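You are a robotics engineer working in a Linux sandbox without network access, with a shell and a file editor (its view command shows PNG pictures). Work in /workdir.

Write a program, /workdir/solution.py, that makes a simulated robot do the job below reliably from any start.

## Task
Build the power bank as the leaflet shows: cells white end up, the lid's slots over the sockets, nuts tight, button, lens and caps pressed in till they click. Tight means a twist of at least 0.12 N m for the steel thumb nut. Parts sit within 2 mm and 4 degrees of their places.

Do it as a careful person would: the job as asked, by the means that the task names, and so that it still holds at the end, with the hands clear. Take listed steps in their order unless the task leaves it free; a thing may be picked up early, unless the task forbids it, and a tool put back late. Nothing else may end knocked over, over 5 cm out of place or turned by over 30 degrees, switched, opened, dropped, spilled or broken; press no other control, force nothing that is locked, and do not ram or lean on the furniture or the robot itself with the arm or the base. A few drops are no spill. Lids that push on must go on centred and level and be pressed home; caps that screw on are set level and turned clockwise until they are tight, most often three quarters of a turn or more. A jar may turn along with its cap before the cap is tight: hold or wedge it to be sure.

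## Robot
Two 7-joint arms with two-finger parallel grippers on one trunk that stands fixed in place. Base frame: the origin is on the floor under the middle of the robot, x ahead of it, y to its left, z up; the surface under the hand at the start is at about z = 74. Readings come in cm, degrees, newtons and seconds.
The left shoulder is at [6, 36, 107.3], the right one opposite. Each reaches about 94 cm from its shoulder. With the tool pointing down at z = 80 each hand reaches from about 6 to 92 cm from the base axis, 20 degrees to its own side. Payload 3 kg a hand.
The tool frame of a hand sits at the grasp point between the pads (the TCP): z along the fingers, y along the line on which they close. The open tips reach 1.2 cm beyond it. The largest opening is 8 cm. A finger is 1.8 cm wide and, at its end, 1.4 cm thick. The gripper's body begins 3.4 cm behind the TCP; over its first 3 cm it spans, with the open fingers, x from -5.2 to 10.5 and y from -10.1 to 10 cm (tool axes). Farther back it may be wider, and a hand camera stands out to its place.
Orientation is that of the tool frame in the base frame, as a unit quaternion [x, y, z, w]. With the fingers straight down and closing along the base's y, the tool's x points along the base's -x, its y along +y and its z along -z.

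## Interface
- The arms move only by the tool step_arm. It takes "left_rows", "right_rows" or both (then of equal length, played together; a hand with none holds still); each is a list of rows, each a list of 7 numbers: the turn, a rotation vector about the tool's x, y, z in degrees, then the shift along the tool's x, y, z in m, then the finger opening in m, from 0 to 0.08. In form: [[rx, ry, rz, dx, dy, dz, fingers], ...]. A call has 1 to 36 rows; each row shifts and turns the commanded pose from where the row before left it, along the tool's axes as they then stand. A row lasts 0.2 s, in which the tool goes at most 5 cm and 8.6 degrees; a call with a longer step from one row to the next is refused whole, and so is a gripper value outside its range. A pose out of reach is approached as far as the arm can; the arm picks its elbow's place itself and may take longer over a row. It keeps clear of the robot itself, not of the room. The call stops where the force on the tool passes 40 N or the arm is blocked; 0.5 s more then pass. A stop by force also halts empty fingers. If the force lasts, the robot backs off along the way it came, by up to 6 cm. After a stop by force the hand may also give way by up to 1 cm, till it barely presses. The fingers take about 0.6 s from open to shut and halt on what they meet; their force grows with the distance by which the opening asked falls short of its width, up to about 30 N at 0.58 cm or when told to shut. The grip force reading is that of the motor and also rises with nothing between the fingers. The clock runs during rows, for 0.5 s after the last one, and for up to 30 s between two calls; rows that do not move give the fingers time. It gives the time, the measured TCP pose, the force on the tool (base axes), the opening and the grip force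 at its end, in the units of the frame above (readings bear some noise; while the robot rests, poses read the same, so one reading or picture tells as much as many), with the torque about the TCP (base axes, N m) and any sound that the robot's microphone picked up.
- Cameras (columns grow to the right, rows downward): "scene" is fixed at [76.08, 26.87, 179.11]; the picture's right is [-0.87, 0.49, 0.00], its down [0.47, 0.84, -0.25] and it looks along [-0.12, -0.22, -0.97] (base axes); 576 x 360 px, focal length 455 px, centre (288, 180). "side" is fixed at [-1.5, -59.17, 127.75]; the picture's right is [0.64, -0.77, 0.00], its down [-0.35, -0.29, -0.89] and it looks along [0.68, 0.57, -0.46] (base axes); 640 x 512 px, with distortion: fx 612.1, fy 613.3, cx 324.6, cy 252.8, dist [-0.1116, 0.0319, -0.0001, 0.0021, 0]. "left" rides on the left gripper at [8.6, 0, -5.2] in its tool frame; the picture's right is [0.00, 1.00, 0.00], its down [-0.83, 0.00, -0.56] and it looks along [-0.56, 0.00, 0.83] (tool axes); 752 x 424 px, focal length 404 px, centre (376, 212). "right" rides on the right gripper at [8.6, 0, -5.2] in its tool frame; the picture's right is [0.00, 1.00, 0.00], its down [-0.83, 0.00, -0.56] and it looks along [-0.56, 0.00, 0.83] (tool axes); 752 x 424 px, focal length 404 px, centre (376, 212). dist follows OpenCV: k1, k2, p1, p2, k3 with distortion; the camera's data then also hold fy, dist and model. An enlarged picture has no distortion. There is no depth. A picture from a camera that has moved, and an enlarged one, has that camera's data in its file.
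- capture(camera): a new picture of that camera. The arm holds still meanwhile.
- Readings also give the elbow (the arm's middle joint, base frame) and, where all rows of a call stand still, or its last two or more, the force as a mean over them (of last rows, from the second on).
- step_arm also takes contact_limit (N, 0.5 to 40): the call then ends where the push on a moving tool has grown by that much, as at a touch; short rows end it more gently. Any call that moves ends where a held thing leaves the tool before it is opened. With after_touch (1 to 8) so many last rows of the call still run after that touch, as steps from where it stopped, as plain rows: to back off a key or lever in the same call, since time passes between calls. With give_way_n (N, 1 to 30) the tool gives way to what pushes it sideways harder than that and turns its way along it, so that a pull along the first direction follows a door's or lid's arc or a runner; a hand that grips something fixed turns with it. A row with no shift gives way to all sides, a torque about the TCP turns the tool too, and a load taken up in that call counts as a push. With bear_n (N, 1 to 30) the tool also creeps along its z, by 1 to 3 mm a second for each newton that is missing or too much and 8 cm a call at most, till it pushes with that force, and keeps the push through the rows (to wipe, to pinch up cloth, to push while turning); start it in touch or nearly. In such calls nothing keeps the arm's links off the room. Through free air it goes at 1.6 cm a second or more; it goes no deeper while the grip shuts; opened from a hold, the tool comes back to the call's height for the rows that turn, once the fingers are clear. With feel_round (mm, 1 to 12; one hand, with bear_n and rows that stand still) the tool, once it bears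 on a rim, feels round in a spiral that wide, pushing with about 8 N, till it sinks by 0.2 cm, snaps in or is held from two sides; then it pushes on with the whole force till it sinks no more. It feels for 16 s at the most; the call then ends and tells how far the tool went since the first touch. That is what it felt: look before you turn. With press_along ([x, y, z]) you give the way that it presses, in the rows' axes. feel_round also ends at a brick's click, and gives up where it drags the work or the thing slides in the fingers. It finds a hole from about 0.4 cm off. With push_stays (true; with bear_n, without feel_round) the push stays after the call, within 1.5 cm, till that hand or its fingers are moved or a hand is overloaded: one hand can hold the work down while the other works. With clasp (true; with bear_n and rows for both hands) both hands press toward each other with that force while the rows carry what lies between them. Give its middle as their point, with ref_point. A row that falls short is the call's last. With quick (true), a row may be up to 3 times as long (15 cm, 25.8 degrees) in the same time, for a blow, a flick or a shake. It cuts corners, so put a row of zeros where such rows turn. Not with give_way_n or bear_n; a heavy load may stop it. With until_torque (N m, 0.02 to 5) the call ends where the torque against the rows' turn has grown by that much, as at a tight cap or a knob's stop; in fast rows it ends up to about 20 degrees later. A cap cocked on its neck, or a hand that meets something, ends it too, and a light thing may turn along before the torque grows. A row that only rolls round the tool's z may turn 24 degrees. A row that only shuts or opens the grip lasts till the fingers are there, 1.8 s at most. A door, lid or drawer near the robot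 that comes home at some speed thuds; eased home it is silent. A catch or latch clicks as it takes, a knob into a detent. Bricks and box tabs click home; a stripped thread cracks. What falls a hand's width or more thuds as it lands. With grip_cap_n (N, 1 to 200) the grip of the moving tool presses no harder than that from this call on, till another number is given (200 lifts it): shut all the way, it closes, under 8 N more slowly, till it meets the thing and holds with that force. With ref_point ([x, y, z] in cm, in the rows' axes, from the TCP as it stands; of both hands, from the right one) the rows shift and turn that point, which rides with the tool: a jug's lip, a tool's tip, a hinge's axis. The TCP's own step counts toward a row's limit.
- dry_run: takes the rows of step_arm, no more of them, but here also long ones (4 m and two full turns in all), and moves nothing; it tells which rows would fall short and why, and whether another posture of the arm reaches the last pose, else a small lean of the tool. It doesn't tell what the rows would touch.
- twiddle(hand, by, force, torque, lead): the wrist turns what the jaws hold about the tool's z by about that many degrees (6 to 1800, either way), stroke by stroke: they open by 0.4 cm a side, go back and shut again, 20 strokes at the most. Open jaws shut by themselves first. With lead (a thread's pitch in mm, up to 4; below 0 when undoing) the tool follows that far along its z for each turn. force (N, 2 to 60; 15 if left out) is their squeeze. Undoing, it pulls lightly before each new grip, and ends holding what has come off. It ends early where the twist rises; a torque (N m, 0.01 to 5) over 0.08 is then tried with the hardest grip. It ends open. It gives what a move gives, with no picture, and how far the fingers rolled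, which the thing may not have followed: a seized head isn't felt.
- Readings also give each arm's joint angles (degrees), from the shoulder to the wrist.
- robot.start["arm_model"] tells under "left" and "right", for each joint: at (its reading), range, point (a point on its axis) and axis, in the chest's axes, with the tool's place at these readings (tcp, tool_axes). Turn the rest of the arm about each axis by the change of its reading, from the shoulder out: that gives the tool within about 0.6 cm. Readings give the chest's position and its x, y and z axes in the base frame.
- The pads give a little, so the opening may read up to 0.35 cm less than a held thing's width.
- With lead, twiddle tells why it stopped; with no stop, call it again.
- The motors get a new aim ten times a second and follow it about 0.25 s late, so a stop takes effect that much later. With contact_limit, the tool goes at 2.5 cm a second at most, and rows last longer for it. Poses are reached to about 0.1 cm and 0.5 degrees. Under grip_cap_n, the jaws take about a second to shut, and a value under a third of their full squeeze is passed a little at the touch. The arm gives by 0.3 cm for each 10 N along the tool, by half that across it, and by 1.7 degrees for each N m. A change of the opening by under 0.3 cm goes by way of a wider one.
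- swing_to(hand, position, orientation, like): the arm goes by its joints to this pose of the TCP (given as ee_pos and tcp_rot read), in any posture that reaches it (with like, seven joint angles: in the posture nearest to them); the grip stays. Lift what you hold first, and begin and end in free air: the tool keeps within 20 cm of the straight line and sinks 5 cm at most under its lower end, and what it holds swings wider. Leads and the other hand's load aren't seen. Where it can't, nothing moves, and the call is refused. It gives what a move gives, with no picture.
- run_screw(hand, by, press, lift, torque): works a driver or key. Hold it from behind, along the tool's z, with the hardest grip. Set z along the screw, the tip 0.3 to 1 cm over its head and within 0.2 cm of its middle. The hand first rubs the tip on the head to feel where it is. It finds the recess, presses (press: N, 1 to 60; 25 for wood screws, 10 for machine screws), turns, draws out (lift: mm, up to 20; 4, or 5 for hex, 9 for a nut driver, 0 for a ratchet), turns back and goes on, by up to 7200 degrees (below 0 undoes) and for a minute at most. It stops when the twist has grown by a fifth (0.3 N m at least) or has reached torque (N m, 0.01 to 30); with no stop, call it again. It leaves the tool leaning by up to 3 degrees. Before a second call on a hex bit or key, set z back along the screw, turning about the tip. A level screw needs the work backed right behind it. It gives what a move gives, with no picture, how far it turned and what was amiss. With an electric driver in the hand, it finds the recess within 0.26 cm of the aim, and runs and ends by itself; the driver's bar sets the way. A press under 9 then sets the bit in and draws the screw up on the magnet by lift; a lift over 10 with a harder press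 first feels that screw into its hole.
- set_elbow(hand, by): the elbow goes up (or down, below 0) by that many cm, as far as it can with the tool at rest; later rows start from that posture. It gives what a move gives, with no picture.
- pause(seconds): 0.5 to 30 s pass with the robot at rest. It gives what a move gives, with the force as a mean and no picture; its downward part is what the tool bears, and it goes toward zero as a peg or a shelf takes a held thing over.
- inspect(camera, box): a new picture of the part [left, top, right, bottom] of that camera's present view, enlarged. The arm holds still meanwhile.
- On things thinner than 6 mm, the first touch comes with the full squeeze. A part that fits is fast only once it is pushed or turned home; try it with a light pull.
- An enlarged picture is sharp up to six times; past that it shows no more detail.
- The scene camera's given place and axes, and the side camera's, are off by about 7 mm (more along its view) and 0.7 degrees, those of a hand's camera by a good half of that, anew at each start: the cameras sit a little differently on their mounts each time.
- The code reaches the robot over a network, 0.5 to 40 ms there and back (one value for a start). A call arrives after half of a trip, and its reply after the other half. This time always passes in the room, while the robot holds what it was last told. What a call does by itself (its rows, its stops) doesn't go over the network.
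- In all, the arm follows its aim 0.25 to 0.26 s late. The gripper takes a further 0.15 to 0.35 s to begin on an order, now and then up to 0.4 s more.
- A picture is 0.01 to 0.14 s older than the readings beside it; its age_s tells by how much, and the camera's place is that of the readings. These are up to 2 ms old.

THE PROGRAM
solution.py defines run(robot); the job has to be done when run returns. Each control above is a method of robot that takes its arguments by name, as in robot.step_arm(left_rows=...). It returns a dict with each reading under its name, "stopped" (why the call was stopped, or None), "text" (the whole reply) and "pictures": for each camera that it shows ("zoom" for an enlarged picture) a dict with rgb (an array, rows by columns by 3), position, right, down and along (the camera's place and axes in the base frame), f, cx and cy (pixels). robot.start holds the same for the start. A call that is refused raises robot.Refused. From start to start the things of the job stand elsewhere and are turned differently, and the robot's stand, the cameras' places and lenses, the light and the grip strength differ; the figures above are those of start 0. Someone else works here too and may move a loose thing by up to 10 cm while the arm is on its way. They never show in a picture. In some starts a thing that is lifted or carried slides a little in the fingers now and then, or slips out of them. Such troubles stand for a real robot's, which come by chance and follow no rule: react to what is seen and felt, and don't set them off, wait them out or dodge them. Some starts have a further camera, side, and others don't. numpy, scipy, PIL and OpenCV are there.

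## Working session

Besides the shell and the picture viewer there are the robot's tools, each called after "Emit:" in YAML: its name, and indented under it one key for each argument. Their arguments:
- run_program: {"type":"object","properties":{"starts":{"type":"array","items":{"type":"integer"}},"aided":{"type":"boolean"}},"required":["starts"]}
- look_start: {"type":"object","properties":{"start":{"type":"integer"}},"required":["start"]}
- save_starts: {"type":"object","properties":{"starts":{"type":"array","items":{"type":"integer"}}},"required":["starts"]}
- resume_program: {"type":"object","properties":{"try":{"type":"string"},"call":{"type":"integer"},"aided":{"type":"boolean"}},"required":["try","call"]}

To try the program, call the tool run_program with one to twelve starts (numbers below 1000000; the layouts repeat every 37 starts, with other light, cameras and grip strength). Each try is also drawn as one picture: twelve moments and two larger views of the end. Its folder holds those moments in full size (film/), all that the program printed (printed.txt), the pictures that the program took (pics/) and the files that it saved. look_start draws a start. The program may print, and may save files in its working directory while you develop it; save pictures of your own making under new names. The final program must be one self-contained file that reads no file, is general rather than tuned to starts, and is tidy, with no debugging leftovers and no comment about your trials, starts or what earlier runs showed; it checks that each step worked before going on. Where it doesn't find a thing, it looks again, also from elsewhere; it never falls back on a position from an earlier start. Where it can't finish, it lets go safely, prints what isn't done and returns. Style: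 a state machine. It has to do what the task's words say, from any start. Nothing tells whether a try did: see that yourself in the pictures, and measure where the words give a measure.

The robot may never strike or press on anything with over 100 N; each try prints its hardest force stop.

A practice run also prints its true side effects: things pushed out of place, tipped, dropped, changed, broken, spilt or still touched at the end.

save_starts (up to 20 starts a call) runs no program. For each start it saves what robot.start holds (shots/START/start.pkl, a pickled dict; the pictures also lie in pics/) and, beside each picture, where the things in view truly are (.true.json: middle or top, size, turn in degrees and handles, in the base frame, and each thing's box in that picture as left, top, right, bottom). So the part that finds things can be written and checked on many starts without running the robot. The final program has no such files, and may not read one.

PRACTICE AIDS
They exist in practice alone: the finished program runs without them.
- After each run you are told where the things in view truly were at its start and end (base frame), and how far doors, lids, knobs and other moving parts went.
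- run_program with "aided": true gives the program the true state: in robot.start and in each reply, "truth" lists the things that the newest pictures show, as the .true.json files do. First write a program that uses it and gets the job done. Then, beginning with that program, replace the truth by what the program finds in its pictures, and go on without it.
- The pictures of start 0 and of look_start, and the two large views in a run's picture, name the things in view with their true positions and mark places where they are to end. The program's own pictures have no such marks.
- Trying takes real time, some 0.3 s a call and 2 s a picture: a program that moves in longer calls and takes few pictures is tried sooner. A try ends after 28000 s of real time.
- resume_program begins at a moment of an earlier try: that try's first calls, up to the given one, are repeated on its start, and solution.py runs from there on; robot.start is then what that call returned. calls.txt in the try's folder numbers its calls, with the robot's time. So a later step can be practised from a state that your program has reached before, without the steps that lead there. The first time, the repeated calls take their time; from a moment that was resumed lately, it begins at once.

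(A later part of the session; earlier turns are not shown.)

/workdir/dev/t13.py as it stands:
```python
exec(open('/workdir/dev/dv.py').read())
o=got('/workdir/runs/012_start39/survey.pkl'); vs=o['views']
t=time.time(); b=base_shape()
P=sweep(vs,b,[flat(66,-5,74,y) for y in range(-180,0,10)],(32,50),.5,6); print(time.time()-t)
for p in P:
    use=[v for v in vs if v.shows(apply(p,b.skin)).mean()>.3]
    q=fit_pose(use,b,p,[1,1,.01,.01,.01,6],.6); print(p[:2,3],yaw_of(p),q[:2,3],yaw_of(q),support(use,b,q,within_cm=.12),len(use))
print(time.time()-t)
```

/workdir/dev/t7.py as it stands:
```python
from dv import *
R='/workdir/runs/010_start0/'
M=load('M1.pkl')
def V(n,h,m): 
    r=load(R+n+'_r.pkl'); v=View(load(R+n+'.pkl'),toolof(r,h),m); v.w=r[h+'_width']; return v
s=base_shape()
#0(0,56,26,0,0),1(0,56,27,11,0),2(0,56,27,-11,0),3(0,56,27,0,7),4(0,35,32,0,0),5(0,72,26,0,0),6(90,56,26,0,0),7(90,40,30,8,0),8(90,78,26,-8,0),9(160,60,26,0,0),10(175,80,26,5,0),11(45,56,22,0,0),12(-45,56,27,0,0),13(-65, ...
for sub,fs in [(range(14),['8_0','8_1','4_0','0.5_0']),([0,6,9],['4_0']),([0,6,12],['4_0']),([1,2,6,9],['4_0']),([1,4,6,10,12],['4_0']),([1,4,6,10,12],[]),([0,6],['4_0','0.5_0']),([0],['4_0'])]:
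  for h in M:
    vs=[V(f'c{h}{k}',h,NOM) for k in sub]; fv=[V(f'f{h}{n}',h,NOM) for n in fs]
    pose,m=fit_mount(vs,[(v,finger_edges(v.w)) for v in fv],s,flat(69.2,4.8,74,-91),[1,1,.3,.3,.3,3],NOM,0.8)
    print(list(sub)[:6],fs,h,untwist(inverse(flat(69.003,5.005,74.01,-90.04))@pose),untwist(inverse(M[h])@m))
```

```bash
cd /workdir && cat src/j_looking.py
```

```text
# ----------------------------------------------------------------------------------------------
# Moving about over the table, and looking at it
# ----------------------------------------------------------------------------------------------

SURVEY_STOPS = [(47, 19, -29), (65, 17, -29), (83, 17, -28)]     # x, and y for the left and the right camera
SURVEY_SHIFTS = [(0, 0), (-4, 7), (5, -9), (-4, -6), (3, 12)]
CALIBRATION_VIEWS = [(175, 80, 27, 5), (90, 56, 27, 0), (0, 56, 28, 11), (0, 35, 32, 0), (-45, 56, 27, 0)]
SWING_SAG = 5.0
SLIDES = (0.0, 0.35, -0.35, 0.7, 1.05, 1.4, 1.75, 2.1)      # how far a part may have slid out of the fingers
SWIVELS = [shift(0.4), shift(-0.4), *(shift(0, 0, dz) @ turn(EY, sign * pitch)
                                      for pitch in (8, 17, 28, 42) for dz in (0, 0.5) for sign in (1, -1))]
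SIDESLIPS = [shift(sign * dx, 0, dz) for dx, dz in ((0.8, 0), (1.2, 0), (0.4, 0.45), (0.8, 0.45)) for sign in (1, -1)]


class Setback(Exception):
    """Something didn't go as planned."""


class Rethink(Setback):
    """No harm is done, but the plan doesn't hold: an arm can't reach a pose, or a part lies otherwise than was thought."""


class Workplace:
    def __init__(self, robot):
        self.rig = Rig(robot)
        self.bench = None
        self.held = None
        self.headroom = 0.0         # grows when a hand meets something on its way
        self.looks = Counter()      # how often each sort of look was taken, so that the next is from elsewhere

    def crossing_height(self, hand, goal):
        """The height at which a hand, and what it holds, can cross over to the goal."""
        relief = table_relief(self.bench.things() if self.bench else [])
        own, floor = finger_points(0.0, MAX_OPENING)[::5], CLEAR_HEIGHT
        if self.held and self.held.hand is hand:
            own, floor = np.vstack([own, apply(inverse(self.held.hold.grip), self.held.kind.shape.skin)]), LOW_HEIGHT
        start, end = (placed(pose, (*pose[:2, 3], floor)) for pose in (hand.aim, goal))
        return self.headroom + floor + max(relief.shortfall(np.vstack([body_points(hand, pose), apply(pose, own)]), floor)
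                                           for pose in [start, *hand.line(start, end, pace=3, degrees=15)])

    def travel(self, hand, goal, *beyond, opening=None):
        """Takes a hand up, across and down to the goal, if it reaches that and the poses beyond."""
        def way():
            return at_least(hand.aim, height), at_least(goal, height), goal

        def swing(via):
            return (start[2, 3] > hand.aim[2, 3] + 0.1 and hand.move(start, pace=pace, rest=0)) or hand.swing(via)

        pace = 3 if self.held and self.held.hand is hand else 4.8
        height, stopped = self.crossing_height(hand, goal), None
        start, end = (at_least(pose, height + SWING_SAG) for pose in (hand.aim, goal))
        if (via := hand.past_tangle([start, *hand.line(start, end)])) is not None:
            stopped = swing(via)
        if not stopped and not hand.can_go(*way(), *beyond):
            stopped = goal[0, 3] < MEETING_POINT[0] + 10 and swing(end)     # only where there is room for another posture
            if not stopped and not hand.can_go(*way(), *beyond):
                last = [goal, *beyond][-1]
                trouble = Rethink if hand.reaches(last) else Setback
                hand.barred.append(last)
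                raise trouble(f"the {hand.name} hand doesn't get to {last[:3, 3].round()}")
        if stopped := stopped or hand.move(*way(), rest=2, pace=pace, opening=opening):
            self.headroom = min(self.headroom + 3 * ("force" in stopped), 9)
            raise Setback(f"the {hand.name} hand was stopped on its way: {stopped}")

    def park(self, hand):
        home = pointing((42, 48 * hand.side, 108))
        if distance(hand.aim[:3, 3], home[:3, 3]) > 1:
            self.travel(hand, home)

    def photograph_table(self):
        """Pictures of the whole table from above, as (hand, wide view, its four quarters enlarged)."""
        dx, dy = SURVEY_SHIFTS[self.looks["survey"] % len(SURVEY_SHIFTS)]
        self.looks["survey"] += 1
        pictures = []
        for x, *ys in SURVEY_STOPS:
            ways = {}
            for hand, y in zip(self.rig.hands, ys):
                hand.opening = MAX_OPENING
                goal = hand.seeing((x + dx, y + dy, TABLE), 46, tipped(0, 34.3), 180)
                ways[hand] = hand.way(at_least(hand.aim, 110), goal) + [goal] * 2
            self.rig.play(ways)
            for hand in self.rig.hands:
                size = hand.picture_size
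                corners = [size * (a, b) for a in (0, 0.44) for b in (0, 0.44)]
                pictures.append((hand, hand.picture(), [hand.picture(np.r_[c, c + 0.56 * size]) for c in corners]))
        return pictures

    def calibrate_camera(self, hand, base):
        """Finds a camera's true mount from views of the base. Returns the base's pose, or None if they don't agree."""
        def viewpoint(lean, azimuth, elevation, away, aside):
            yaw, target = -hand.side * azimuth, apply(base, (0, 0, 3)) + aside * hand.side * EY
            direction = leaning(tipped(hand.heading(target), lean))[:3, :3] @ tipped(yaw, 56 - elevation)
            return hand.seeing(target, away, direction, yaw)

        self.park(self.rig.other(hand))
        views, swerve = [], 20 * (self.looks[hand] % 3)
        self.looks[hand] += 1
        for azimuth, *rest in CALIBRATION_VIEWS:
            for lean, more in itertools.product((0, 12, 24), (0, 15, -15, 30, -30)):
                if hand.reaches(pose := viewpoint(lean, azimuth - swerve * np.sign(azimuth) + more, *rest)):
                    with suppress(Rethink):
                        self.travel(hand, pose, opening=4)
                        views.append(hand.zoom(apply(base, BASE.skin), 1.0))
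                        break
        if len(views) < 4:
            return None
        fingers = [(hand.picture(np.tile(hand.picture_size, 2) * (0.266, 0.533, 0.734, 1)), finger_edges(hand.width))]
        base, mount = rough_mount(views, BASE, base, hand.mount)
        base, mount = fit_mount(views, fingers, BASE, base, STANDING, mount, 0.2)
        if support(views, BASE, base) < 0.5:
            return None
        hand.mount = mount
        return base

    def viewpoints(self, part, things):
        """A free hand and two poses from which its camera sees a part well among these things, from different sides."""
        relief, options = table_relief(things), []
        offset = 11 * self.looks["close"] % 30
        self.looks["close"] += 1
        for hand, lean, yaw in itertools.product(self.rig.hands, (0, 15, 30), range(offset, 360, 30)):
            pose = at_least(hand.seeing(part.middle, 24 + 0.2 * lean, tipped(hand.heading(part.middle), lean), yaw), CLEAR_HEIGHT + 1.5)
            if hand.reaches(pose) and relief.intrusion(body_points(hand, pose), 2) < -2:
                eye = (pose @ hand.mount)[:3, 3]
                cost = (part.hidden(eye, things) + 0.004 * abs(angle_between(eye - part.middle, EZ) - 36)
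                        + 0.004 * abs(hand.stretch(pose) - 52) + 0.0005 * abs(hand.roll(pose))
                        + 0.001 * distance(pose[:3, 3], hand.aim[:3, 3]))
                options.append((cost, hand, pose, eye - part.middle))
        if not options:
            return None, []
        _, hand, first, sight = min(options, key=lambda option: option[0])
        second = min((option for option in options if option[1] is hand),
                     key=lambda option: option[0] + 0.02 * abs(angle_between(option[3], sight) - 47))[2]
        return hand, [first, second]

    def close_views(self, part, alias=None):
        """Two enlarged pictures of a part. `alias` stands for the same thing among the bench's loose parts."""
        hand, poses = self.viewpoints(part, self.bench.things(but=alias or part))
        views = []
        for pose in poses:
            self.park(self.rig.other(hand))
            self.travel(hand, pose, opening=MAX_OPENING)
            views.append(hand.zoom(part.skin, 1.2 + part.leeway))
            views[-1].balance(self.bench.things())
        return views

    def still_held(self):
        """Whether the held part is in the fingers, as far as they can tell."""
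        return not self.rig.drops and self.held.hand.width > 0.5 * self.held.hold.width - 0.15

    def fits_in_hand(self, *helpers):
        """Fits the held part, either way round, where it is thought to be and then as it may have slid. Yields (support, pose)."""
        hand, part, shape = self.held.hand, self.held.part, self.held.kind.shape
        if not self.still_held():
            raise Setback(f"the {part.kind.name} has left the {hand.name} hand")
        views = [camera.zoom(part.skin, 0.9) for camera in (hand, *helpers)]
        screens, pads = [(finger_solids(hand.width), hand.pose)], hand.pose @ shift(0, 0, 0.6)
        axis = self.held.hold.grip[2, :3] * math.copysign(1, self.held.hold.grip[2, 2])
        ways = [EZ, axis] if 0.5 < axis[2] < 0.99 else [EZ]
        changes = [shift(*slide * way) for slide in SLIDES for way in ways[:2 if slide else 1]] + SWIVELS
        changes += [] if part.kind.small else SIDESLIPS
        guesses = [(pads @ change, [0.15, 0.04, 0.2, 2, 5, 2], 0.25) for change in changes]
        ends = [(0.0, part.pose)] + [(0.03, part.pose @ turn(EZ, 180))] * (part.kind.symmetry == 360)
        ends += [(0.2, part.pose @ BAR.end_for_end)] * (part.kind is BAR)
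        for moved, spread, reach in [(pads, [0.03, 0.03, 0.03, 0.7, 0.7, 0.7], 0.06), *guesses]:
            fits = [(doubt, fit_pose(views, shape, moved @ inverse(pads) @ pose, spread, reach, screens, about=moved))
                    for doubt, pose in ends]
            yield max(((all_round_support(views, shape, pose, screens) - doubt, pose) for doubt, pose in fits), key=lambda fit: fit[0])

    def has_slid(self):
        """Whether the hand's own camera shows the held part elsewhere than it is thought to be."""
        fits = self.fits_in_hand()
        as_thought, pose = next(fits)
        return (as_thought < 0.4 or turn_between(pose, self.held.part.pose) > 90
                or (as_thought < 0.78 and any(score > as_thought + 0.2 for score, _ in fits)))

    def measure_hold(self, helper):
        """Measures with both hands' cameras how the held part sits in the fingers. Returns whether it could."""
        held, best = self.held, (0.45, None)
        for fit in itertools.islice(self.fits_in_hand(helper), 1, None):
            best = max(best, fit, key=lambda pair: pair[0])
            if best[0] > 0.85:
                break
        if best[1] is not None:
            grip = inverse(best[1]) @ held.hand.pose
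            coaxial = np.linalg.norm(grip[:2, 3]) < 0.2 and angle_between(grip[:3, 2], -EZ) < 5
            held.hold = replace(held.hold, grip=grip, seats=held.hold.seats and (coaxial or held.kind is not NUT))
        return best[1] is not None
```

```bash
cd /workdir && cat src/k_job.py
```

```text
# ----------------------------------------------------------------------------------------------
# The job, as a state machine: each state is a method that returns the next one
# ----------------------------------------------------------------------------------------------

MAX_SETBACKS, MAX_MOVES = 7, 24         # for one step of the leaflet
TOUCH, GENTLE_GRIP, GRIP = 4.0, 4.0, 25.0   # N
TIGHT, FIRM = 0.14, 0.22                # N m: the twist that a nut must take, and the one tried on top of it
NUDGES = [(0, 0), (0, 0), (0, 0.09), (0, -0.09), (0.09, 0), (-0.09, 0), (0.12, 0.12), (-0.12, -0.12)]


class Job(Workplace):
    def __init__(self, robot):
        super().__init__(robot)
        self.steps = list(STEPS)
        self.pictures = []
        self.move = None            # the one being made
        self.last_hold = None       # the kind's hold that was last taken; it grows dearer if it leads nowhere
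        self.tally = Counter()      # of setbacks, moves and tries in the present step
        self.trouble = None
        self.flaws = []
        self.datum = None           # the pose in which the step's place is given: the base's, or as the lid has settled

    @property
    def step(self):
        return self.steps[0]

    @property
    def place(self):
        return self.datum @ shift(*self.step.place)

    def run(self):
        state = self.survey
        while state:
            try:
                state = state()
            except Rethink:
                state = self.plan if state in (self.pick, self.hand_over, self.put_down, self.drag, self.carry) else state
            except (Setback, self.rig.robot.Refused) as trouble:
                self.trouble = trouble
                self.tally["setbacks"] += 1
                if state in (self.pick, self.hand_over):
                    self.move.hold.cost += 1.5      # so that another hold is tried
                state = self.recover if self.tally["setbacks"] <= MAX_SETBACKS + 3 else self.report

    # Looking

    def survey(self):
        for hand in self.rig.hands if self.bench else []:
            self.park(hand)
        self.pictures = self.photograph_table()
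        return self.take_stock if self.bench else self.calibrate

    def calibrate(self):
        views = [wide for _, wide, _ in self.pictures]
        rough = find_furniture(views, views, BASE, range(-180, 0, 10))
        if rough is None:
            raise Setback("the base is not to be seen")
        bases = [self.calibrate_camera(hand, rough) for hand in self.rig.hands]
        if any(base is None for base in bases) or distance(bases[0][:3, 3], bases[1][:3, 3]) > 0.2:
            raise Setback("the cameras don't agree on the base")
        self.datum = bases[0] @ twist(untwist(inverse(bases[0]) @ bases[1]) / 2)
        self.bench = Bench(self.datum)
        for hand, wide, quarters in self.pictures:
            for view in (wide, *quarters):
                view.set_mount(hand.mount)
        return self.take_stock

    def take_stock(self):
        fallen_in = [Part(step.kind, raised(self.place, 0.7 * step.stand * step.kind.small))
                     for step in self.steps[:1] if self.tally["setbacks"]]
        self.bench.take_stock([wide for _, wide, _ in self.pictures], [v for *_, views in self.pictures for v in views], fallen_in)
        self.pictures = []
        return self.choose

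    def choose(self):
        if not self.steps:
            return self.finish
        if self.bench.suspect():
            return self.examine
        if self.looks["survey"] < 3 and any(map(self.bench.missing, KINDS)):
            return self.survey
        wanted = [part for part in self.bench.loose if part.kind is self.step.kind]
        if not wanted:
            raise Setback(f"no {self.step.kind.name} is to be seen")
        for part in wanted:
            if part.sits_at(self.place) and not part.kind.small:        # it has fallen into its place
                self.bench.loose.remove(part)
                return self.tick_off(part)
            if part.sits_at(self.place, self.step.entry, 12) and part.kind.small and self.tally["returns"] < 2:
                self.bench.loose.remove(part)
                return self.go_back
        return self.plan

    def examine(self):
        """Has a close look at something that may be a part."""
        suspect = best = self.bench.suspect()
        views = []
        for _ in range(2):
            if more := self.close_views(best, suspect):
                views += more
                best = self.bench.identify(views, suspect)
                colour = colour_match(views, best, self.bench.things(but=suspect))
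                best.sure = best.score > 0.6 - 0.02 * self.tally["setbacks"] and colour > (0.3 if best.score < 0.72 else 0.12)
            if not 0.35 < best.score < 0.8:
                break
        self.bench.replace(suspect, best if best.sure else None)
        return self.choose

    def plan(self):
        self.tally["moves"] += 1
        if self.tally["moves"] > MAX_MOVES:
            self.trouble = Setback(f"the {self.step.kind.name} doesn't get to its place")
            return self.give_up
        route = next_route(self.rig, self.bench, self.steps, self.datum, self.held)
        if not route:
            self.trouble = Setback(f"there is no way to get the {self.step.kind.name} to its place")
            if self.held:
                return self.let_go
            raise self.trouble
        self.move = route[0]
        return getattr(self, self.move.name)

    # Getting hold of a part

    def hover(self):
        """Goes over the move's part and has a last look at it. Returns the tool pose to go down to."""
        move = self.move
        hand, part = move.hand, move.part
        self.park(self.rig.other(hand))
        self.travel(hand, hover_over(move.tool), move.tool, opening=max(move.opening, 3.0))
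        views, screens = [hand.zoom(part.skin, 0.8)], self.bench.things(but=part)
        seen = fit_part(views, part.kind, part.pose, 0.25, screens)
        for guess in sweep(views, part.kind.shape, [part.pose], 1.0, 0.08, 2) if seen.score < 0.65 else []:
            shifted = fit_part(views, part.kind, guess, 0.15, screens)
            seen = shifted if shifted.score > seen.score + 0.15 else seen
        if part.kind is CELL or (part.kind is not CHARGER and abs(part.pose[2, 2]) > 0.6):     # else only its edge is seen
            seen = right_way_round(views, seen, screens)
        if seen.score < 0.42:
            self.bench.loose.remove(part)
            raise Setback(f"the {part.kind.name} is not where it was seen")
        if turn_between(seen.pose, part.pose) > 60 or distance(seen.middle, part.middle) > 0.35:
            part.pose = seen.pose
            raise Rethink(f"the {part.kind.name} lies otherwise than it was thought to")
        if part.kind.symmetry == ROUND and abs(part.pose[2, 2]) > 0.99:
            seen.pose = placed(part.pose, seen.pose[:3, 3])
        tool, part.pose = seen.pose @ inverse(part.pose) @ move.tool, seen.pose
        hand.opening = move.opening
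        hand.settle(hover_over(tool), within=0.12)
        return tool

    def pick(self):
        hand, part, slide = self.move.hand, self.move.part, self.move.slide
        tool = self.hover()
        self.bench.loose.remove(part)
        thin = part.kind in (CHARGER, SOCKET_BOARD) and part.middle[2] < self.bench.levels(part.foot, 0)[0] + 0.7
        way_in = [shift(*-slide) @ pose for pose in (hover_over(tool), tool)] if slide.any() else [raised(tool, 0.5)]
        touched = (hand.move(*way_in, pace=0.5, rest=0, contact_limit=TOUCH)
                   or hand.settle(raised(tool, -0.3 * thin), pace=0.2 - 0.1 * thin, within=0.07, contact_limit=TOUCH - 2 * thin))
        try:
            if touched and (hand.pose[2, 3] > tool[2, 3] + 0.25 or distance(hand.pose[:2, 3], tool[:2, 3]) > 0.6):
                raise Setback(f"the {hand.name} hand met something on its way down to the {part.kind.name}")
            self.take(hand, part, self.move.result.hold)
        except Setback:
            hand.move(shift(*-slide) @ hand.aim, pace=0.5, rest=0)
            raise
        gripped, load = hand.aim, hand.load
        stopped = hand.move(raised(gripped, 1.2), pace=0.4, rest=0)
        if hand.load > max(load, 0) + TOUCH and not stopped:
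            hand.move(gripped, pace=0.3, contact_limit=3 * TOUCH)
            self.release(self.move.opening)
            stopped = "it is fast to something"
        if stopped := stopped or hand.move(hover_over(tool), pace=2, rest=0):
            raise Setback(f"the {part.kind.name} didn't come along: {stopped}")
        return self.plan

    def take(self, hand, part, hold):
        """Shuts the fingers on a part and takes note of the hold."""
        opening = hand.opening
        for _ in range(2 * part.kind.small):
            hand.grip(GRIP if self.held else GENTLE_GRIP)       # a hard pinch on an edge would flick a loose part away
            if hold.rough or hand.width < hold.width + 0.25:
                break
            hand.move(opening=opening, rest=3)                  # the fingers have caught the head along with the neck
            hand.move(shift(*-0.12 * part.pose[:3, 2]) @ hand.aim, rest=2)
        hand.grip(GRIP)
        if not min(hold.width - 0.35, 0.2 if hold.rough else math.inf) < hand.width < 1.05 * hold.width + 0.2:
            hand.move(opening=min(opening, hand.width + 0.8), rest=3)
            raise Setback(f"the {hand.name} hand didn't get hold of the {part.kind.name}")
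        grip = inverse(part.pose) @ hand.pose
        meant = min((t @ hold.grip for t in part.kind.turns), key=lambda meant: turn_between(meant, grip))
        off = untwist(inverse(meant) @ grip)
        width = round(hand.width + 0.1, 1) if hold.rough else hold.width
        self.held = Held(hand, part.kind, replace(hold, grip=meant @ twist(off * [1, 0, 1, 0, 1, 0]), width=width))
        self.rig.drops, self.tally["measures"], self.last_hold = 0, 0, self.move.hold

    def measure(self):
        """Shows the held part to the other hand's camera."""
        hand, helper = self.held.hand, self.rig.other(self.held.hand)
        self.tally["measures"] += 1
        self.park(helper)
        self.travel(hand, pointing(MEETING_POINT + 4 * EZ, tipped(-90 * hand.side, 45), 20 * hand.side))
        self.travel(helper, helper.seeing(self.held.part.middle, 21, tipped(90 * hand.side, 42), 90 * hand.side), opening=MAX_OPENING)
        measured = self.measure_hold(helper)
        self.park(helper)
        self.trouble = Setback(f"the {self.held.kind.name} is not to be made out in the fingers")
        return self.plan if measured else self.let_go

    def hand_over(self):
        move = self.move
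        giver, taker, width = self.held.hand, move.hand, self.held.hold.width
        self.park(taker)
        self.travel(giver, move.part.pose @ self.held.hold.grip)
        self.travel(taker, move.tool @ shift(0, 0, -11), move.tool, opening=max(move.opening, 3.0))
        taker.move(move.tool @ shift(0, 0, -4), pace=2, rest=2)
        try:
            self.measure_hold(taker)
            part = self.held.part
            tool = part.pose @ inverse(move.part.pose) @ move.tool
            if distance(tool[:3, 3], move.tool[:3, 3]) < 1.5 and turn_between(tool, move.tool) < 8:
                taker.opening = move.opening
                taker.settle(tool @ shift(0, 0, -2.5), pace=1, within=0.15)
                touched = taker.settle(tool, pace=0.25, contact_limit=TOUCH - 1)
                if touched and apply(inverse(tool), taker.pose[:3, 3])[2] < -0.25:
                    raise Setback(f"the hands met before the {part.kind.name} was between the fingers")
                self.take(taker, part, move.result.hold)
                giver.move(opening=width + 1.2, rest=3)
        finally:
            free = self.rig.other(self.held.hand)
            free.move(free.aim @ shift(0, 0, -1.5), pace=0.5, rest=0)
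            free.move(free.aim @ shift(0, 0, -9), rest=0)
        self.park(free)
        return self.plan

    def put_down(self):
        move, held = self.move, self.held
        hand = move.hand
        self.park(self.rig.other(hand))
        self.travel(hand, raised(move.tool, 3), move.tool)
        if not self.still_held():
            raise Setback(f"the {held.kind.name} has left the {hand.name} hand")
        if self.tally["measures"] < 2 and not held.hold.rough and self.has_slid():
            return self.measure
        doubt = 1.8 if held.hold.rough else 0.6
        if not hand.move(raised(move.tool, doubt), pace=0.5, rest=0, contact_limit=TOUCH):
            hand.move(raised(move.tool, move.rise - 0.25), pace=0.1, contact_limit=TOUCH - 1.5)
        early = hand.pose[2, 3] > move.tool[2, 3] + doubt
        if self.rig.drops or (early and not self.bench.strangers):      # twice over, it is the part that hangs lower
            self.bench.strangers.append((Shape().block(0, 0, 0, 8, 8, 8), shift(*move.part.middle[:2], TABLE)))
            raise Setback(f"the {held.kind.name} didn't get down to the table")
        move.part.sure &= not early
        move.part.pose = shift(*(hand.pose - move.tool)[:2, 3]) @ move.part.pose
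        self.bench.loose.append(move.part)
        self.release(move.opening)
        return self.choose

    def release(self, opening, rise=4.0):
        hand, self.held = self.held.hand, None
        hand.move(opening=opening, rest=3)
        hand.move(raised(hand.aim, 1.0), pace=0.5, rest=0)
        hand.move(raised(hand.aim, rise - 1.0), pace=1.5, rest=2)

    def drag(self):
        move = self.move
        hand, part = move.hand, move.part
        tool = self.hover()
        self.bench.loose.remove(part)
        if not hand.move(raised(tool, 1.5), pace=0.5, rest=0, contact_limit=TOUCH):
            hand.move(raised(tool, -0.8), pace=0.15, contact_limit=TOUCH - 1)
        if hand.pose[2, 3] > tool[2, 3] + 0.6:
            raise Setback(f"the {hand.name} hand met something on its way down to the {part.kind.name}")
        hand.bear(6, shift(*move.slide) @ hand.aim, pace=0.4)
        hand.move(raised(hand.aim, 5), pace=1.5)
        leeway = (0.25 if part.kind.small else 0.15) * np.linalg.norm(move.slide)
        self.bench.loose.append(Part(part.kind, shift(*0.85 * move.slide) @ part.pose, 1.0, leeway=leeway))
        return self.choose

    # Putting a part in its place

    def carry(self):
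        """Takes the held part over its place."""
        move = self.move
        clear = max(table_relief(self.bench.things()).intrusion(move.part.skin, 0.5), self.step.entry, move.rise) + 1.2
        self.park(self.rig.other(move.hand))
        self.travel(move.hand, raised(move.tool, clear), raised(move.tool, move.rise))
        if self.tally["measures"] < 2 and self.has_slid():
            return self.measure
        return self.enter

    def enter(self):
        """Lowers the part into its place, and draws back a little to try anew where it meets a rim."""
        step, held, move = self.step, self.held, self.move
        hand, foot, start = held.hand, apply(inverse(held.hold.grip), (0, 0, 0)), held.hand.aim
        tool = shift(*self.datum[:3, :2] @ NUDGES[self.tally["entries"] % len(NUDGES)]) @ move.tool
        near, low = max(step.entry, move.rise) + 0.15, max(move.rise + 0.12, step.stand)

        def height():
            return hand.pose[2, 3] - tool[2, 3]

        self.rig.clicks = 0
        if height() > near + 2:
            hand.settle(placed(tool, (*tool[:2, 3], start[2, 3])), foot, within=0.08)
        for _ in range(3):
            if hand.settle(raised(tool, near), foot, pace=0.5, contact_limit=TOUCH) and height() > near + 0.3:
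                break
            touched = hand.move(raised(tool, move.rise or -0.25), pace=0.15 if near - move.rise < 3 else 0.3, contact_limit=TOUCH)
            if held.kind in PLUGS and low < height() < step.entry + 0.1 and self.still_held():
                hand.bear(9, rest=3, feel_round=2)
            if not self.still_held():
                raise Setback(f"the {held.kind.name} has left the {hand.name} hand")
            if not touched or height() < low:
                if held.kind is NUT:
                    return self.tighten
                self.release(move.opening)
                return self.press if held.kind in PLUGS else self.check
            near = height() + 0.25
            hand.move(raised(hand.aim, 0.25), pace=0.25, rest=0)
        self.tally["entries"] += 1
        hand.move(placed(hand.aim, (*hand.aim[:2, 3], start[2, 3])), pace=0.5, rest=0)
        if self.tally["entries"] % len(NUDGES) == 0:
            self.trouble = Setback(f"the {held.kind.name} doesn't go into its place")
            return self.let_go
        return self.measure if self.tally["entries"] % 3 == 1 else self.plan

    def go_back(self):
        """Takes an empty hand to a nut or a plug that stands in its place, but is not fast."""
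        self.tally["returns"] += 1
        planner = Planner(self.rig, self.bench.things(), self.step.kind, self.step, self.place)
        move = self.move = planner.plainest_seat
        if move is None:
            raise Setback(f"no hand gets to the {self.step.kind.name}'s place")
        self.park(self.rig.other(move.hand))
        self.travel(move.hand, raised(move.tool, 4.5), move.tool, opening=move.opening)
        self.rig.clicks = 0
        if self.step.kind in PLUGS:
            return self.press
        move.hand.settle(raised(move.tool, 0.5), pace=0.25, contact_limit=TOUCH)
        return self.tighten

    def in_place(self, views, target):
        """The part as the views show it about its place, free in height; None if it is not there."""
        kind, screens, seen = target.kind, self.bench.fixed(), Part(target.kind, target.pose)
        for guess in (raised(target.pose, rise) for rise in (0, 0.35, 0.7)):
            pose = fit_pose(views, kind.shape, guess, [0.06, 0.06, 0.25, 1.5, 1.5, 1.5], 0.25, screens,
                            about=placed(self.datum, guess[:3, 3]))
            if (score := support(views, kind.shape, pose, screens, 0.04)) > seen.score + 0.15:
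                seen = Part(kind, pose, score)
        if seen.score <= (0.35 if kind is CHARGER else 0.5):        # little of it shows between the cells
            return None
        return right_way_round(views, seen, screens) if kind in (BAR, SOCKET_BOARD, LID) else seen

    def tighten(self):
        """Runs the nut down its stud till it is tight."""
        hand, target = self.move.hand, self.move.part
        self.held, nut = None, raised(target.pose, 0.4)
        for bout in range(7):
            if hand.twiddle(1500 if bout else 700, TIGHT):
                self.tally["fast"] = hand.twiddle(60, FIRM) or hand.twiddle(60, TIGHT)
            if self.tally["fast"] or not (seen := self.in_place([hand.zoom(target.skin, 1.0)], Part(NUT, nut))):
                break
            nut = placed(nut, (*nut[:2, 3], seen.pose[2, 3]))
            hand.settle(pointing(nut[:3, 3] + (0.4 + FINGER_TIP) * EZ, -EZ, tool_yaw(hand.aim)), pace=0.2, contact_limit=TOUCH)
        hand.move(raised(hand.aim, 4), pace=1, rest=2)
        return self.check

    def press(self):
        """Presses a plug home with the shut fingertips."""
        hand, target = self.move.hand, self.move.part
        top = (*target.pose[:2, 3], target.skin[:, 2].max() + FINGER_TIP)
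        tool = min((pointing(top, -EZ, yaw_of(self.datum) + yaw) for yaw in (0, 180)), key=lambda tool: abs(hand.roll(tool)))
        tool = leaned_out(hand, tool, 14) if hand.stretch(tool) > MAX_STRETCH - 1 else tool
        if not (self.rig.clicks or hand.reaches(tool) or self.tally["returns"]):
            return self.go_back
        if not self.rig.clicks and self.in_place([hand.zoom(target.skin, 0.8)], target):
            hand.move(raised(tool, 3.5), rest=0)
            hand.grip(20)
            hand.settle(raised(tool, 0.9), pace=1, within=0.1)
            for force in (5, 14, 22, 30):
                if not self.rig.clicks and (force == 5 or hand.pose[2, 3] < tool[2, 3] + 0.5):
                    hand.move(raised(tool, -0.04 * force - 0.3), pace=0.08, contact_limit=force)
            self.tally["fast"] = hand.pose[2, 3] < tool[2, 3] + 0.12
            hand.move(raised(tool, 4), pace=1.5, rest=2, opening=4.0)
        self.tally["fast"] |= self.rig.clicks > 0
        return self.check

    def check(self):
        """Looks whether the part just put in is in its place. If not, it counts as loose again."""
        hand, target = self.move.hand, self.move.part
        seen = self.in_place([hand.zoom(target.skin, 0.8)], target)
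        if not (seen and seen.sits_at(target.pose)):
            seen = self.in_place(self.close_views(target), target) or seen
        if seen and (seen.sits_at(target.pose) or (target.kind in PLUGS and self.rig.clicks)):
            if target.kind is NUT and not self.tally["fast"]:
                self.flaws.append("a nut is down, but the fingers slip on it before it is shown to be tight")
            if target.kind not in PLUGS or self.tally["fast"]:
                return self.tick_off(seen)
        self.tally["setbacks"] += 1
        self.trouble = Setback(f"the {target.kind.name} doesn't sit as it should")
        self.bench.loose.append(Part(target.kind, (seen or target).pose, 1.0, leeway=0.5))
        return self.choose if self.tally["setbacks"] <= MAX_SETBACKS else self.give_up

    def tick_off(self, part):
        """Counts the step as done with this part, and returns the next state."""
        self.bench.built.append(part if part.kind is LID else Part(part.kind, self.place))
        self.steps.pop(0)
        self.tally.clear()
        for hand in self.rig.hands:
            hand.barred.clear()
        return self.find_lid if self.steps and self.step.kind is BUTTON else self.choose

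    def find_lid(self):
        """Measures where the nuts have fixed the lid, whose holes the plugs go by."""
        lid = next(part for part in self.bench.built if part.kind is LID)
        screens = [part.body for part in self.bench.built if part.kind is NUT]
        for _ in range(3):
            views = self.close_views(lid)
            pose = fit_pose(views, LID.shape, lid.pose, [0.1, 0.1, 0.1, 0.1, 0.1, 1], 0.15, screens)
            if support(views, LID.shape, pose, screens) > 0.5:
                lid.pose, self.datum = pose, pose @ shift(0, 0, -LID_SEAT)
                break
        return self.choose

    # Setbacks, and the end

    def recover(self):
        if self.held and not self.still_held():
            self.held = None
        for hand in self.rig.hands:
            if hand.aim[2, 3] < CLEAR_HEIGHT + 2:
                hand.move(at_least(hand.aim, CLEAR_HEIGHT + 2), pace=2)
        if self.tally["setbacks"] > MAX_SETBACKS:
            return self.give_up
        return self.plan if self.held else self.survey

    def let_go(self):
        """Sets the held part down as it hangs, on a bare patch of the table."""
        hand, kind = self.held.hand, self.held.kind
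        self.last_hold.cost += 2
        spot, _ = Planner(self.rig, self.bench.things(), kind).free_site
        self.park(self.rig.other(hand))
        upright = pointing((*spot, TABLE + 4 + kind.size), -EZ, hand.heading(spot) - 45 * hand.side)
        self.travel(hand, upright)
        if not hand.move(placed(upright, (*spot, TABLE + FINGER_TIP + 0.8)), pace=0.3, rest=0, contact_limit=TOUCH - 1):
            hand.move(placed(upright, (*spot, TABLE + FINGER_TIP - 0.1)), pace=0.1, contact_limit=TOUCH - 1)
        self.release(min(hand.width + 1.4, MAX_OPENING), 10)
        raise self.trouble

    def give_up(self):
        self.tally["setbacks"] = max(self.tally["setbacks"], MAX_SETBACKS)
        return self.let_go if self.held else self.finish

    def finish(self):
        for hand in self.rig.hands:
            self.park(hand)
        return self.report

    def report(self):
        if self.steps:
            left = Counter(step.kind.name for step in self.steps)
            print(f"Stopped because {self.trouble}. Not put in: {', '.join(f'{n} x {name}' for name, n in left.items())}.")
        for flaw in self.flaws:
            print(f"Not sure to be done: {flaw}.")
        if not self.steps and not self.flaws:
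            print("The power bank is built.")


def run(robot):
    Job(robot).run()
```

```bash
cd /workdir && cat src/f_kinds.py; cat /tmp/t10.py; cat /tmp/t13.py; cat /tmp/t7.py
```

```text
# ----------------------------------------------------------------------------------------------
# The kinds of part: how each looks, how it can lie and how it can be held
# ----------------------------------------------------------------------------------------------

UPRIGHT, INVERTED, ON_SIDE, KEELED, ON_END = np.eye(4), turn(EX, 180), turn(EX, 90), turn(EX, 56), turn(EY, 90)
SLIGHT_TILTS = (0, 7, -7, 15, -15)
TILTS = (*SLIGHT_TILTS, 28, -28, 40, -40)
STEEP_TILTS = (56, -56, 72, -72, 90, -90)


@dataclass(eq=False)
class Hold:
    grip: np.ndarray        # the tool's pose in the part's frame
    width: float
    cost: float
    seats: bool = False     # whether the part may be put in its place from this hold
    lay: np.ndarray = None  # given for a rough hold: the way in which the part lay

    @property
    def rough(self):
        """Whether the part may have turned in the fingers, so that it can only be set down again."""
        return self.lay is not None


def holds(tips, width, tilt=0, spin=0, cost=0.0, seats=False):
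    """The fingertips' middle at a point, closing along y (before the spin), tilted from straight down.

    There are two such holds, with the camera on either side.
    """
    grip = turn(EZ, spin) @ shift(*tips) @ turn(EY, -tilt) @ DOWN @ shift(0, 0, -FINGER_TIP)
    return [Hold(grip @ turn(EZ, roll), width, cost, seats) for roll in (0, 180)]


def from_above(lowest, width, tilts=(0,), along=0.0, cost=0.0, seats=(0,), spin=0):
    """Holds in which the fingers reach down to a height. Tilted pads are set so that their lower corner grips."""
    found = []
    for tilt in tilts:
        angle = abs(tilt)
        corner = FINGER_HALF_WIDTH * math.cos(math.radians(angle))
        forward = min(0.015 * angle, corner) if angle <= 45 else corner + 0.45 * (angle - 45) / 45
        found += holds((along + math.copysign(forward, tilt), 0, lowest + FINGER_HALF_WIDTH * math.sin(math.radians(angle))),
                       width, tilt, spin, cost + min(angle, 45) / 25 + abs(along) / 4, tilt in seats)
    return found


def from_below(highest, width, tilts=(0,), along=0.0, cost=0.0, spin=0):
    return [Hold(INVERTED @ hold.grip, width, hold.cost)
            for hold in from_above(-highest, width, tilts, along, cost, spin=spin)]


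def by_the_neck(length, width, cost=0.0, spin=0):
    """Holds on the narrow lower end of a nut or a plug. From the side, a pad's edge may catch the head instead."""
    return [hold for tilts, along, risk in ((TILTS, 0, 0), (STEEP_TILTS, 0, 8), ((0,), 0.35, 0.2), ((0,), -0.35, 0.2))
            for hold in from_below(length - 0.1 - 0.005 * risk, width, tilts, along, cost + risk, spin)]


def by_the_head(lowest, width, seats=TILTS, cost=0.0, spin=0):
    """Holds on the wide upper end. The shallow ones leave more room for another hand."""
    shallow = from_above(lowest + 0.2, width, (0, 28, -28, 40, -40), 0, cost + 1.5, (), spin)
    return shallow + [hold for tilts, along in ((TILTS + STEEP_TILTS, 0), ((0,), 0.35), ((0,), -0.35))
                      for hold in from_above(lowest, width, tilts, along, cost + abs(along), seats, spin)]


def charger_holds():
    """Pinches on the charging board's edges, and spans across its face."""
    def turned(rotation, found):
        return [replace(hold, grip=shift(0, 0, 3) @ rotation @ hold.grip, seats=False) for hold in found]

    slants = (0, 15, -15, 28, -28)
    found = [hold for along in (0, 1.2, -1.2) for hold in from_above(5.28, 0.15, slants, along, abs(along), slants)]
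    for angle, along in itertools.product((90, 180), (0, 1.7, -1.7)):
        found += turned(turn(EY, angle), from_above(2.15, 0.15, (0, 28, -28, 50, -50), along, 0.5))
    for (angle, width), along in itertools.product(((0, 6.0), (90, 5.78)), (0, 1.9, -1.9)):
        found += turned(turn(EY, angle) @ ON_SIDE, from_above(-0.38, width, (0, 15, -15), along, 0.5 + angle / 90))
    return found


@dataclass(eq=False)
class Kind:
    name: str
    shape: Shape
    count: int
    colour: tuple           # Lab
    colour_spread: tuple
    symmetry: int           # the least turn about its z after which it is the same
    rests: list             # the ways in which it can lie
    parks: list             # those in which it stays when it is put down
    holds: list
    reversible: bool = False    # whether it is the same upside down

    @property
    def middle(self):
        return self.shape.ball[0]

    @cached_property
    def extent(self):
        return np.ptp(self.shape.skin, axis=0)

    @cached_property
    def size(self):
        return float(self.extent.max())

    @cached_property
    def breadth(self):
        return self.size if self.small else float(self.extent[:2].min())

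    @property
    def small(self):
        return self.size < 2

    @cached_property
    def broad(self):
        return np.median(self.extent) > 3

    @cached_property
    def turns(self):
        turns = [turn(EZ, angle) for angle in range(0, 360, self.symmetry)]
        return turns + [self.end_for_end @ t for t in turns if self.reversible]

    @cached_property
    def end_for_end(self):
        return shift(0, 0, 2 * self.middle[2]) @ INVERTED

    @cached_property
    def mistakes(self):
        """The turns that change it, though they leave its outline much the same."""
        skin, found = self.shape.skin, [UPRIGHT]
        pivot = shift(*self.middle[:2], skin[:, 2].mean())
        for rotation in [] if self.small else Rotation.create_group("O").as_matrix():
            turned = pivot @ frame((0, 0, 0), rotation[:, 2], rotation[:, 0]) @ inverse(pivot)
            alike = np.abs(np.ptp(apply(turned, skin), axis=0) - self.extent).max() < 0.3
            if alike and all(turn_between(known @ t, turned) > 1 for known in found for t in self.turns):
                found.append(turned)
        return found[1:]

    @cached_property
    def attitudes(self):
        """Turns spread over all the ways in which its outline can be turned, finest for the heading of a slender part."""
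        step, spin_step = (15, 15) if self.small else (11.25, 12) if self.broad else (7.5, 30)
        first = ON_END if not (self.small or self.broad) and self.extent.argmax() == 0 else UPRIGHT
        return [turn(EZ, heading) @ turn(EY, pitch) @ turn(EZ, spin) @ first for pitch in np.arange(0, 181 if self.small else 91, step)
                for heading in np.linspace(0, 360, max(1, round(360 / step * math.sin(math.radians(pitch)))), endpoint=False)
                for spin in range(0, min(self.symmetry, 180), spin_step)]

    def yaws(self, rest, step):
        """The headings in which it looks different when it lies that way."""
        period = self.symmetry if abs(rest[2, 2]) > 0.999 else 360
        return np.linspace(0, period, max(1, round(period / step)) if period > ROUND else 1, endpoint=False)

    def resting(self, rest, x, y, level, yaw=0.0):
        """The pose in which it lies that way on a level, with its middle over x and y."""
        pose = rest @ shift(*-self.middle)
        return flat(x, y, level - apply(pose, self.shape.skin)[:, 2].min(), yaw) @ pose

    def likeness(self, colours):
        return np.exp(-0.5 * (((colours - np.float32(self.colour)) / np.float32(self.colour_spread)) ** 2).sum(-1))


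ROUND = 15
BOTH_WAYS, ALL_WAYS = [UPRIGHT, INVERTED], [UPRIGHT, INVERTED, ON_SIDE, KEELED]
CELL = Kind("cell", cell_shape(), 8, (50, -30, 18), (25, 10, 10), ROUND, [UPRIGHT, ON_SIDE], [UPRIGHT],
            from_above(4.8, 1.82, (*TILTS, 50, -50), seats=SLIGHT_TILTS) + from_above(5.35, 1.82, cost=0.8)
            + from_below(1.7, 1.82, TILTS, cost=0.5)
            + [hold for z in (1.0, 2.2, 3.2, 4.6, 5.5) for slant in (0, 15, -15, 30, -30, -43)
               for hold in holds((0.78 - FINGER_HALF_WIDTH * math.sin(math.radians(abs(slant))), 0, z), 1.82, 90 + slant,
                                 cost=1.0 + abs(z - 3) / 5)])
CHARGER = Kind("charging board", charger_shape(), 1, (31, 10, -29), (18, 7, 10), 180, [UPRIGHT, ON_SIDE], [], charger_holds())
BAR = Kind("contact bar", bar_shape(), 2, (41, 42, 23), (18, 10, 9), 180, BOTH_WAYS, BOTH_WAYS,
           [hold for along in (0, 1.2, -1.2, 2.3, -2.3, 3.2, -3.2) for tilts in [(0, 14, -14, 28, -28)]
            for hold in from_above(0.15, 2.2, tilts, along) + from_below(0.72, 2.2, tilts, along)
            + from_above(0.35, 2.2, along=along, cost=0.3)]
           + [Hold(shift(0, 0, 0.43) @ ON_SIDE @ hold.grip, hold.width, hold.cost)      # as it stands on a long edge
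              for along in (0, 2.3, -2.3) for hold in from_above(0.0, 0.86, (0, 28, -28), along, 3.0)])
SOCKET_BOARD = Kind("socket board", socket_board_shape(), 1, (36, -24, 11), (12, 7, 7), 360, BOTH_WAYS, [],
                    from_above(-0.6, 5.0) + from_above(0.3, 3.0, (0, 15, -15), cost=1.5, spin=90)
                    + [hold for along in (2.3, -2.3) for hold in from_below(0.6, 5.0, (0, 15, -15), along)])
SLEEVE = Kind("sleeve", sleeve_shape(), 1, (30, 0, -19), (18, 6, 8), 180, [UPRIGHT, ON_SIDE, ON_END], [UPRIGHT],
              from_above(5.6, 5.97, TILTS, seats=SLIGHT_TILTS)
              + [hold for wall, spin in ((2.9, 0), (4.7, 90)) for tilt in (*TILTS, 51, -51)
                 for hold in holds((0.018 * tilt, wall, 6.2 + 0.007 * abs(tilt)), 0.2, tilt, spin, 1.5 + abs(tilt) / 25)], reversible=True)
LID = Kind("lid", lid_shape(), 1, (58, 0, -4), (12, 4, 4), 360, BOTH_WAYS, BOTH_WAYS,
           from_above(-0.4, 6.0) + [hold for along in (0, 2.2, -2.2) for hold in
                                    from_above(0.12, 6.0, (0, 15, -15), along, 0.6) + from_below(0.58, 6.0, along=along)])
NUT = Kind("nut", nut_shape(), 2, (72, 0, 0), (30, 5, 5), ROUND, ALL_WAYS, BOTH_WAYS,
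           from_above(0.2, 1.8, TILTS) + from_above(0.55, 1.8, cost=0.3) + by_the_head(0.55, 1.8, (), 0.5)
           + by_the_neck(0.38, 1.12))
BUTTON = Kind("button", plug_shape(0.346, 0.647, 1.35, 0.6), 1, (45, 33, 42), (20, 10, 12), ROUND, ALL_WAYS, [INVERTED],
              by_the_head(0.69, 1.3) + by_the_neck(0.59, 0.69))
LENS = Kind("lens", plug_shape(0.498, 0.8, 1.5, 0.57), 1, (75, -1, 7), (22, 5, 5), ROUND, ALL_WAYS, BOTH_WAYS,
            by_the_head(0.69, 1.6) + by_the_neck(0.59, 1.0))
CAP = Kind("cap", cap_shape(), 2, (16, 0, 0), (12, 7, 7), 180, [*ALL_WAYS, ON_END], BOTH_WAYS,
           by_the_head(0.72, 0.97) + by_the_head(0.72, 1.58, cost=0.6, spin=90)
           + by_the_neck(0.637, 0.46) + by_the_neck(0.637, 1.22, 0.3, 90))
KINDS = [CELL, CHARGER, BAR, SOCKET_BOARD, SLEEVE, LID, NUT, BUTTON, LENS, CAP]
PLUGS = [BUTTON, LENS, CAP]


@dataclass(eq=False)
class Part:
    kind: Kind
    pose: np.ndarray
    score: float = 0.0          # the share of its edges that were seen
    evidence: float = 0.0       # how many more of them than chance would give
    sure: bool = False          # whether it is known well enough to be gripped
    leeway: float = 0.0         # how much farther than usual it may be from that pose
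    doomed: bool = None         # whether the finished bank would leave no room to grip it, once that is worked out

    @property
    def body(self):
        return self.kind.shape, self.pose

    @property
    def middle(self):
        return apply(self.pose, self.kind.middle)

    @property
    def skin(self):
        return apply(self.pose, self.kind.shape.skin)

    @property
    def foot(self):
        return np.r_[self.middle[:2], self.skin[:, 2].min()]

    def sits_at(self, place, height=0.17, lean=3.5):
        """Whether it has this pose, or one that is the same by its symmetry, as exactly as the job asks."""
        off = self.middle - apply(place, self.kind.middle)
        pose = min((self.pose @ t for t in self.kind.turns), key=lambda pose: turn_between(pose, place))
        return (np.abs(off[:2]).max() < 0.135 + 0.01 * lean and -0.17 - 0.13 * self.kind.small < off[2] < height
                and angle_between(pose[:3, 2], place[:3, 2]) < lean and turn_between(pose, place) < lean + 5.5)

    def hidden(self, eye, things):
        """The share of it that these things hide from an eye."""
        points = self.skin[::1 + len(self.kind.shape.skin) // 40]
        return 1 - in_sight(points + 0.25 * EZ, eye, things, 0.2).mean()


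exec(open('/workdir/dev/lk.py').read().split("if __name__")[0])
from types import SimpleNamespace as NS
def mk(L):
    V=L['views']; W=Workplace.__new__(Workplace); h=NS(pose=V[0].tool,width=V[0].width,zoom=lambda *a:V[0],name='x')
    W.rig=NS(drops=0); W.held=Held(h,L['k'],Hold(inverse(L['before'])@h.pose,h.width,0)); return W,(NS(zoom=lambda *a:V[1]) if len(V)>1 else None)
ims=[]
for a in sys.argv[1:]:
    run,n=a.split(':')
    for L in looks(run,[int(n)]):
        if L['tag'] not in('two','hand'): continue
        W,o=mk(L); F=list(W.fits_in_hand(*([o] if o else []))); k=max(range(len(F)),key=lambda i:F[i][0]); pads=W.held.hand.pose@shift(0,0,.6)
        print(a,L['kind'],'thought',round(F[0][0],2),'logged',round(L['score'],2),'best',round(F[k][0],2),k,len(F),untwist(inverse(pads)@F[k][1]@inverse(L['before'])@pads).round(2))
        for v in L['views']: ims.append(label(overlay(v,[(L['k'].shape,L['after']),(L['k'].shape,F[k][1])],gain=1.4,own=False),a))
grid(ims,3,scale=.6)
exec(open('/workdir/dev/lk.py').read().split("if __name__")[0])
import collections
R=collections.defaultdict(list)
runs=[r for r in sorted(os.listdir('runs')) if r>='049' and os.path.exists(f'runs/{r}/looks.pkl')]
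for run in runs[int(sys.argv[1])::2]:
    try:
      for L in looks(run,kind='cell'):
        if L['after'] is None or not L['views'] or L['score']<.42: continue
        V=L['views']; scr=[(finger_solids(V[0].width),V[0].tool)] if L['tag'] in('hand','two') else []
        R[L['tag']].append((round(float(white_end_evidence(V,L['after'],scr)),1),round(float(L['score']),2),run[:3]+run[-4:],L['n']))
    except Exception as e: print(run,repr(e)[:80])
pickle.dump(dict(R),open(f'/tmp/w{sys.argv[1]}.pkl','wb'))
exec(open('/workdir/dev/lk.py').read().split("if __name__")[0])
import collections
runs=[r for r in sorted(os.listdir('runs')) if r>=sys.argv[1] and os.path.exists(f'runs/{r}/looks.pkl')]
N=collections.Counter()
for run in runs[int(sys.argv[2])::2]:
    cells=0
    for L in looks(run,tag='place'):
        if L['kind']=='cell':
            cells+=1
            if cells%4: continue
        J=state(run,L['n']-1); T=Part(L['k'],L['before']); s=J.in_place(L['views'],T) if L['views'] else None
        old=L['after'] is not None and Part(L['k'],L['after']).sits_at(T.pose); new=bool(s and s.sits_at(T.pose)); N[L['kind']]+=1
        d=0 if s is None or L['after'] is None else distance(s.pose[:3,3],L['after'][:3,3])
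        if old!=new or d>.08 or (s is None)!=(L['after'] is None): print(run,L['n'],L['kind'],'old',old,round(L['score'],2),'new',new,s and (round(s.score,2),(s.pose-T.pose)[:3,3].round(2),round(turn_between(s.pose,T.pose))),flush=True)
print(N)
```

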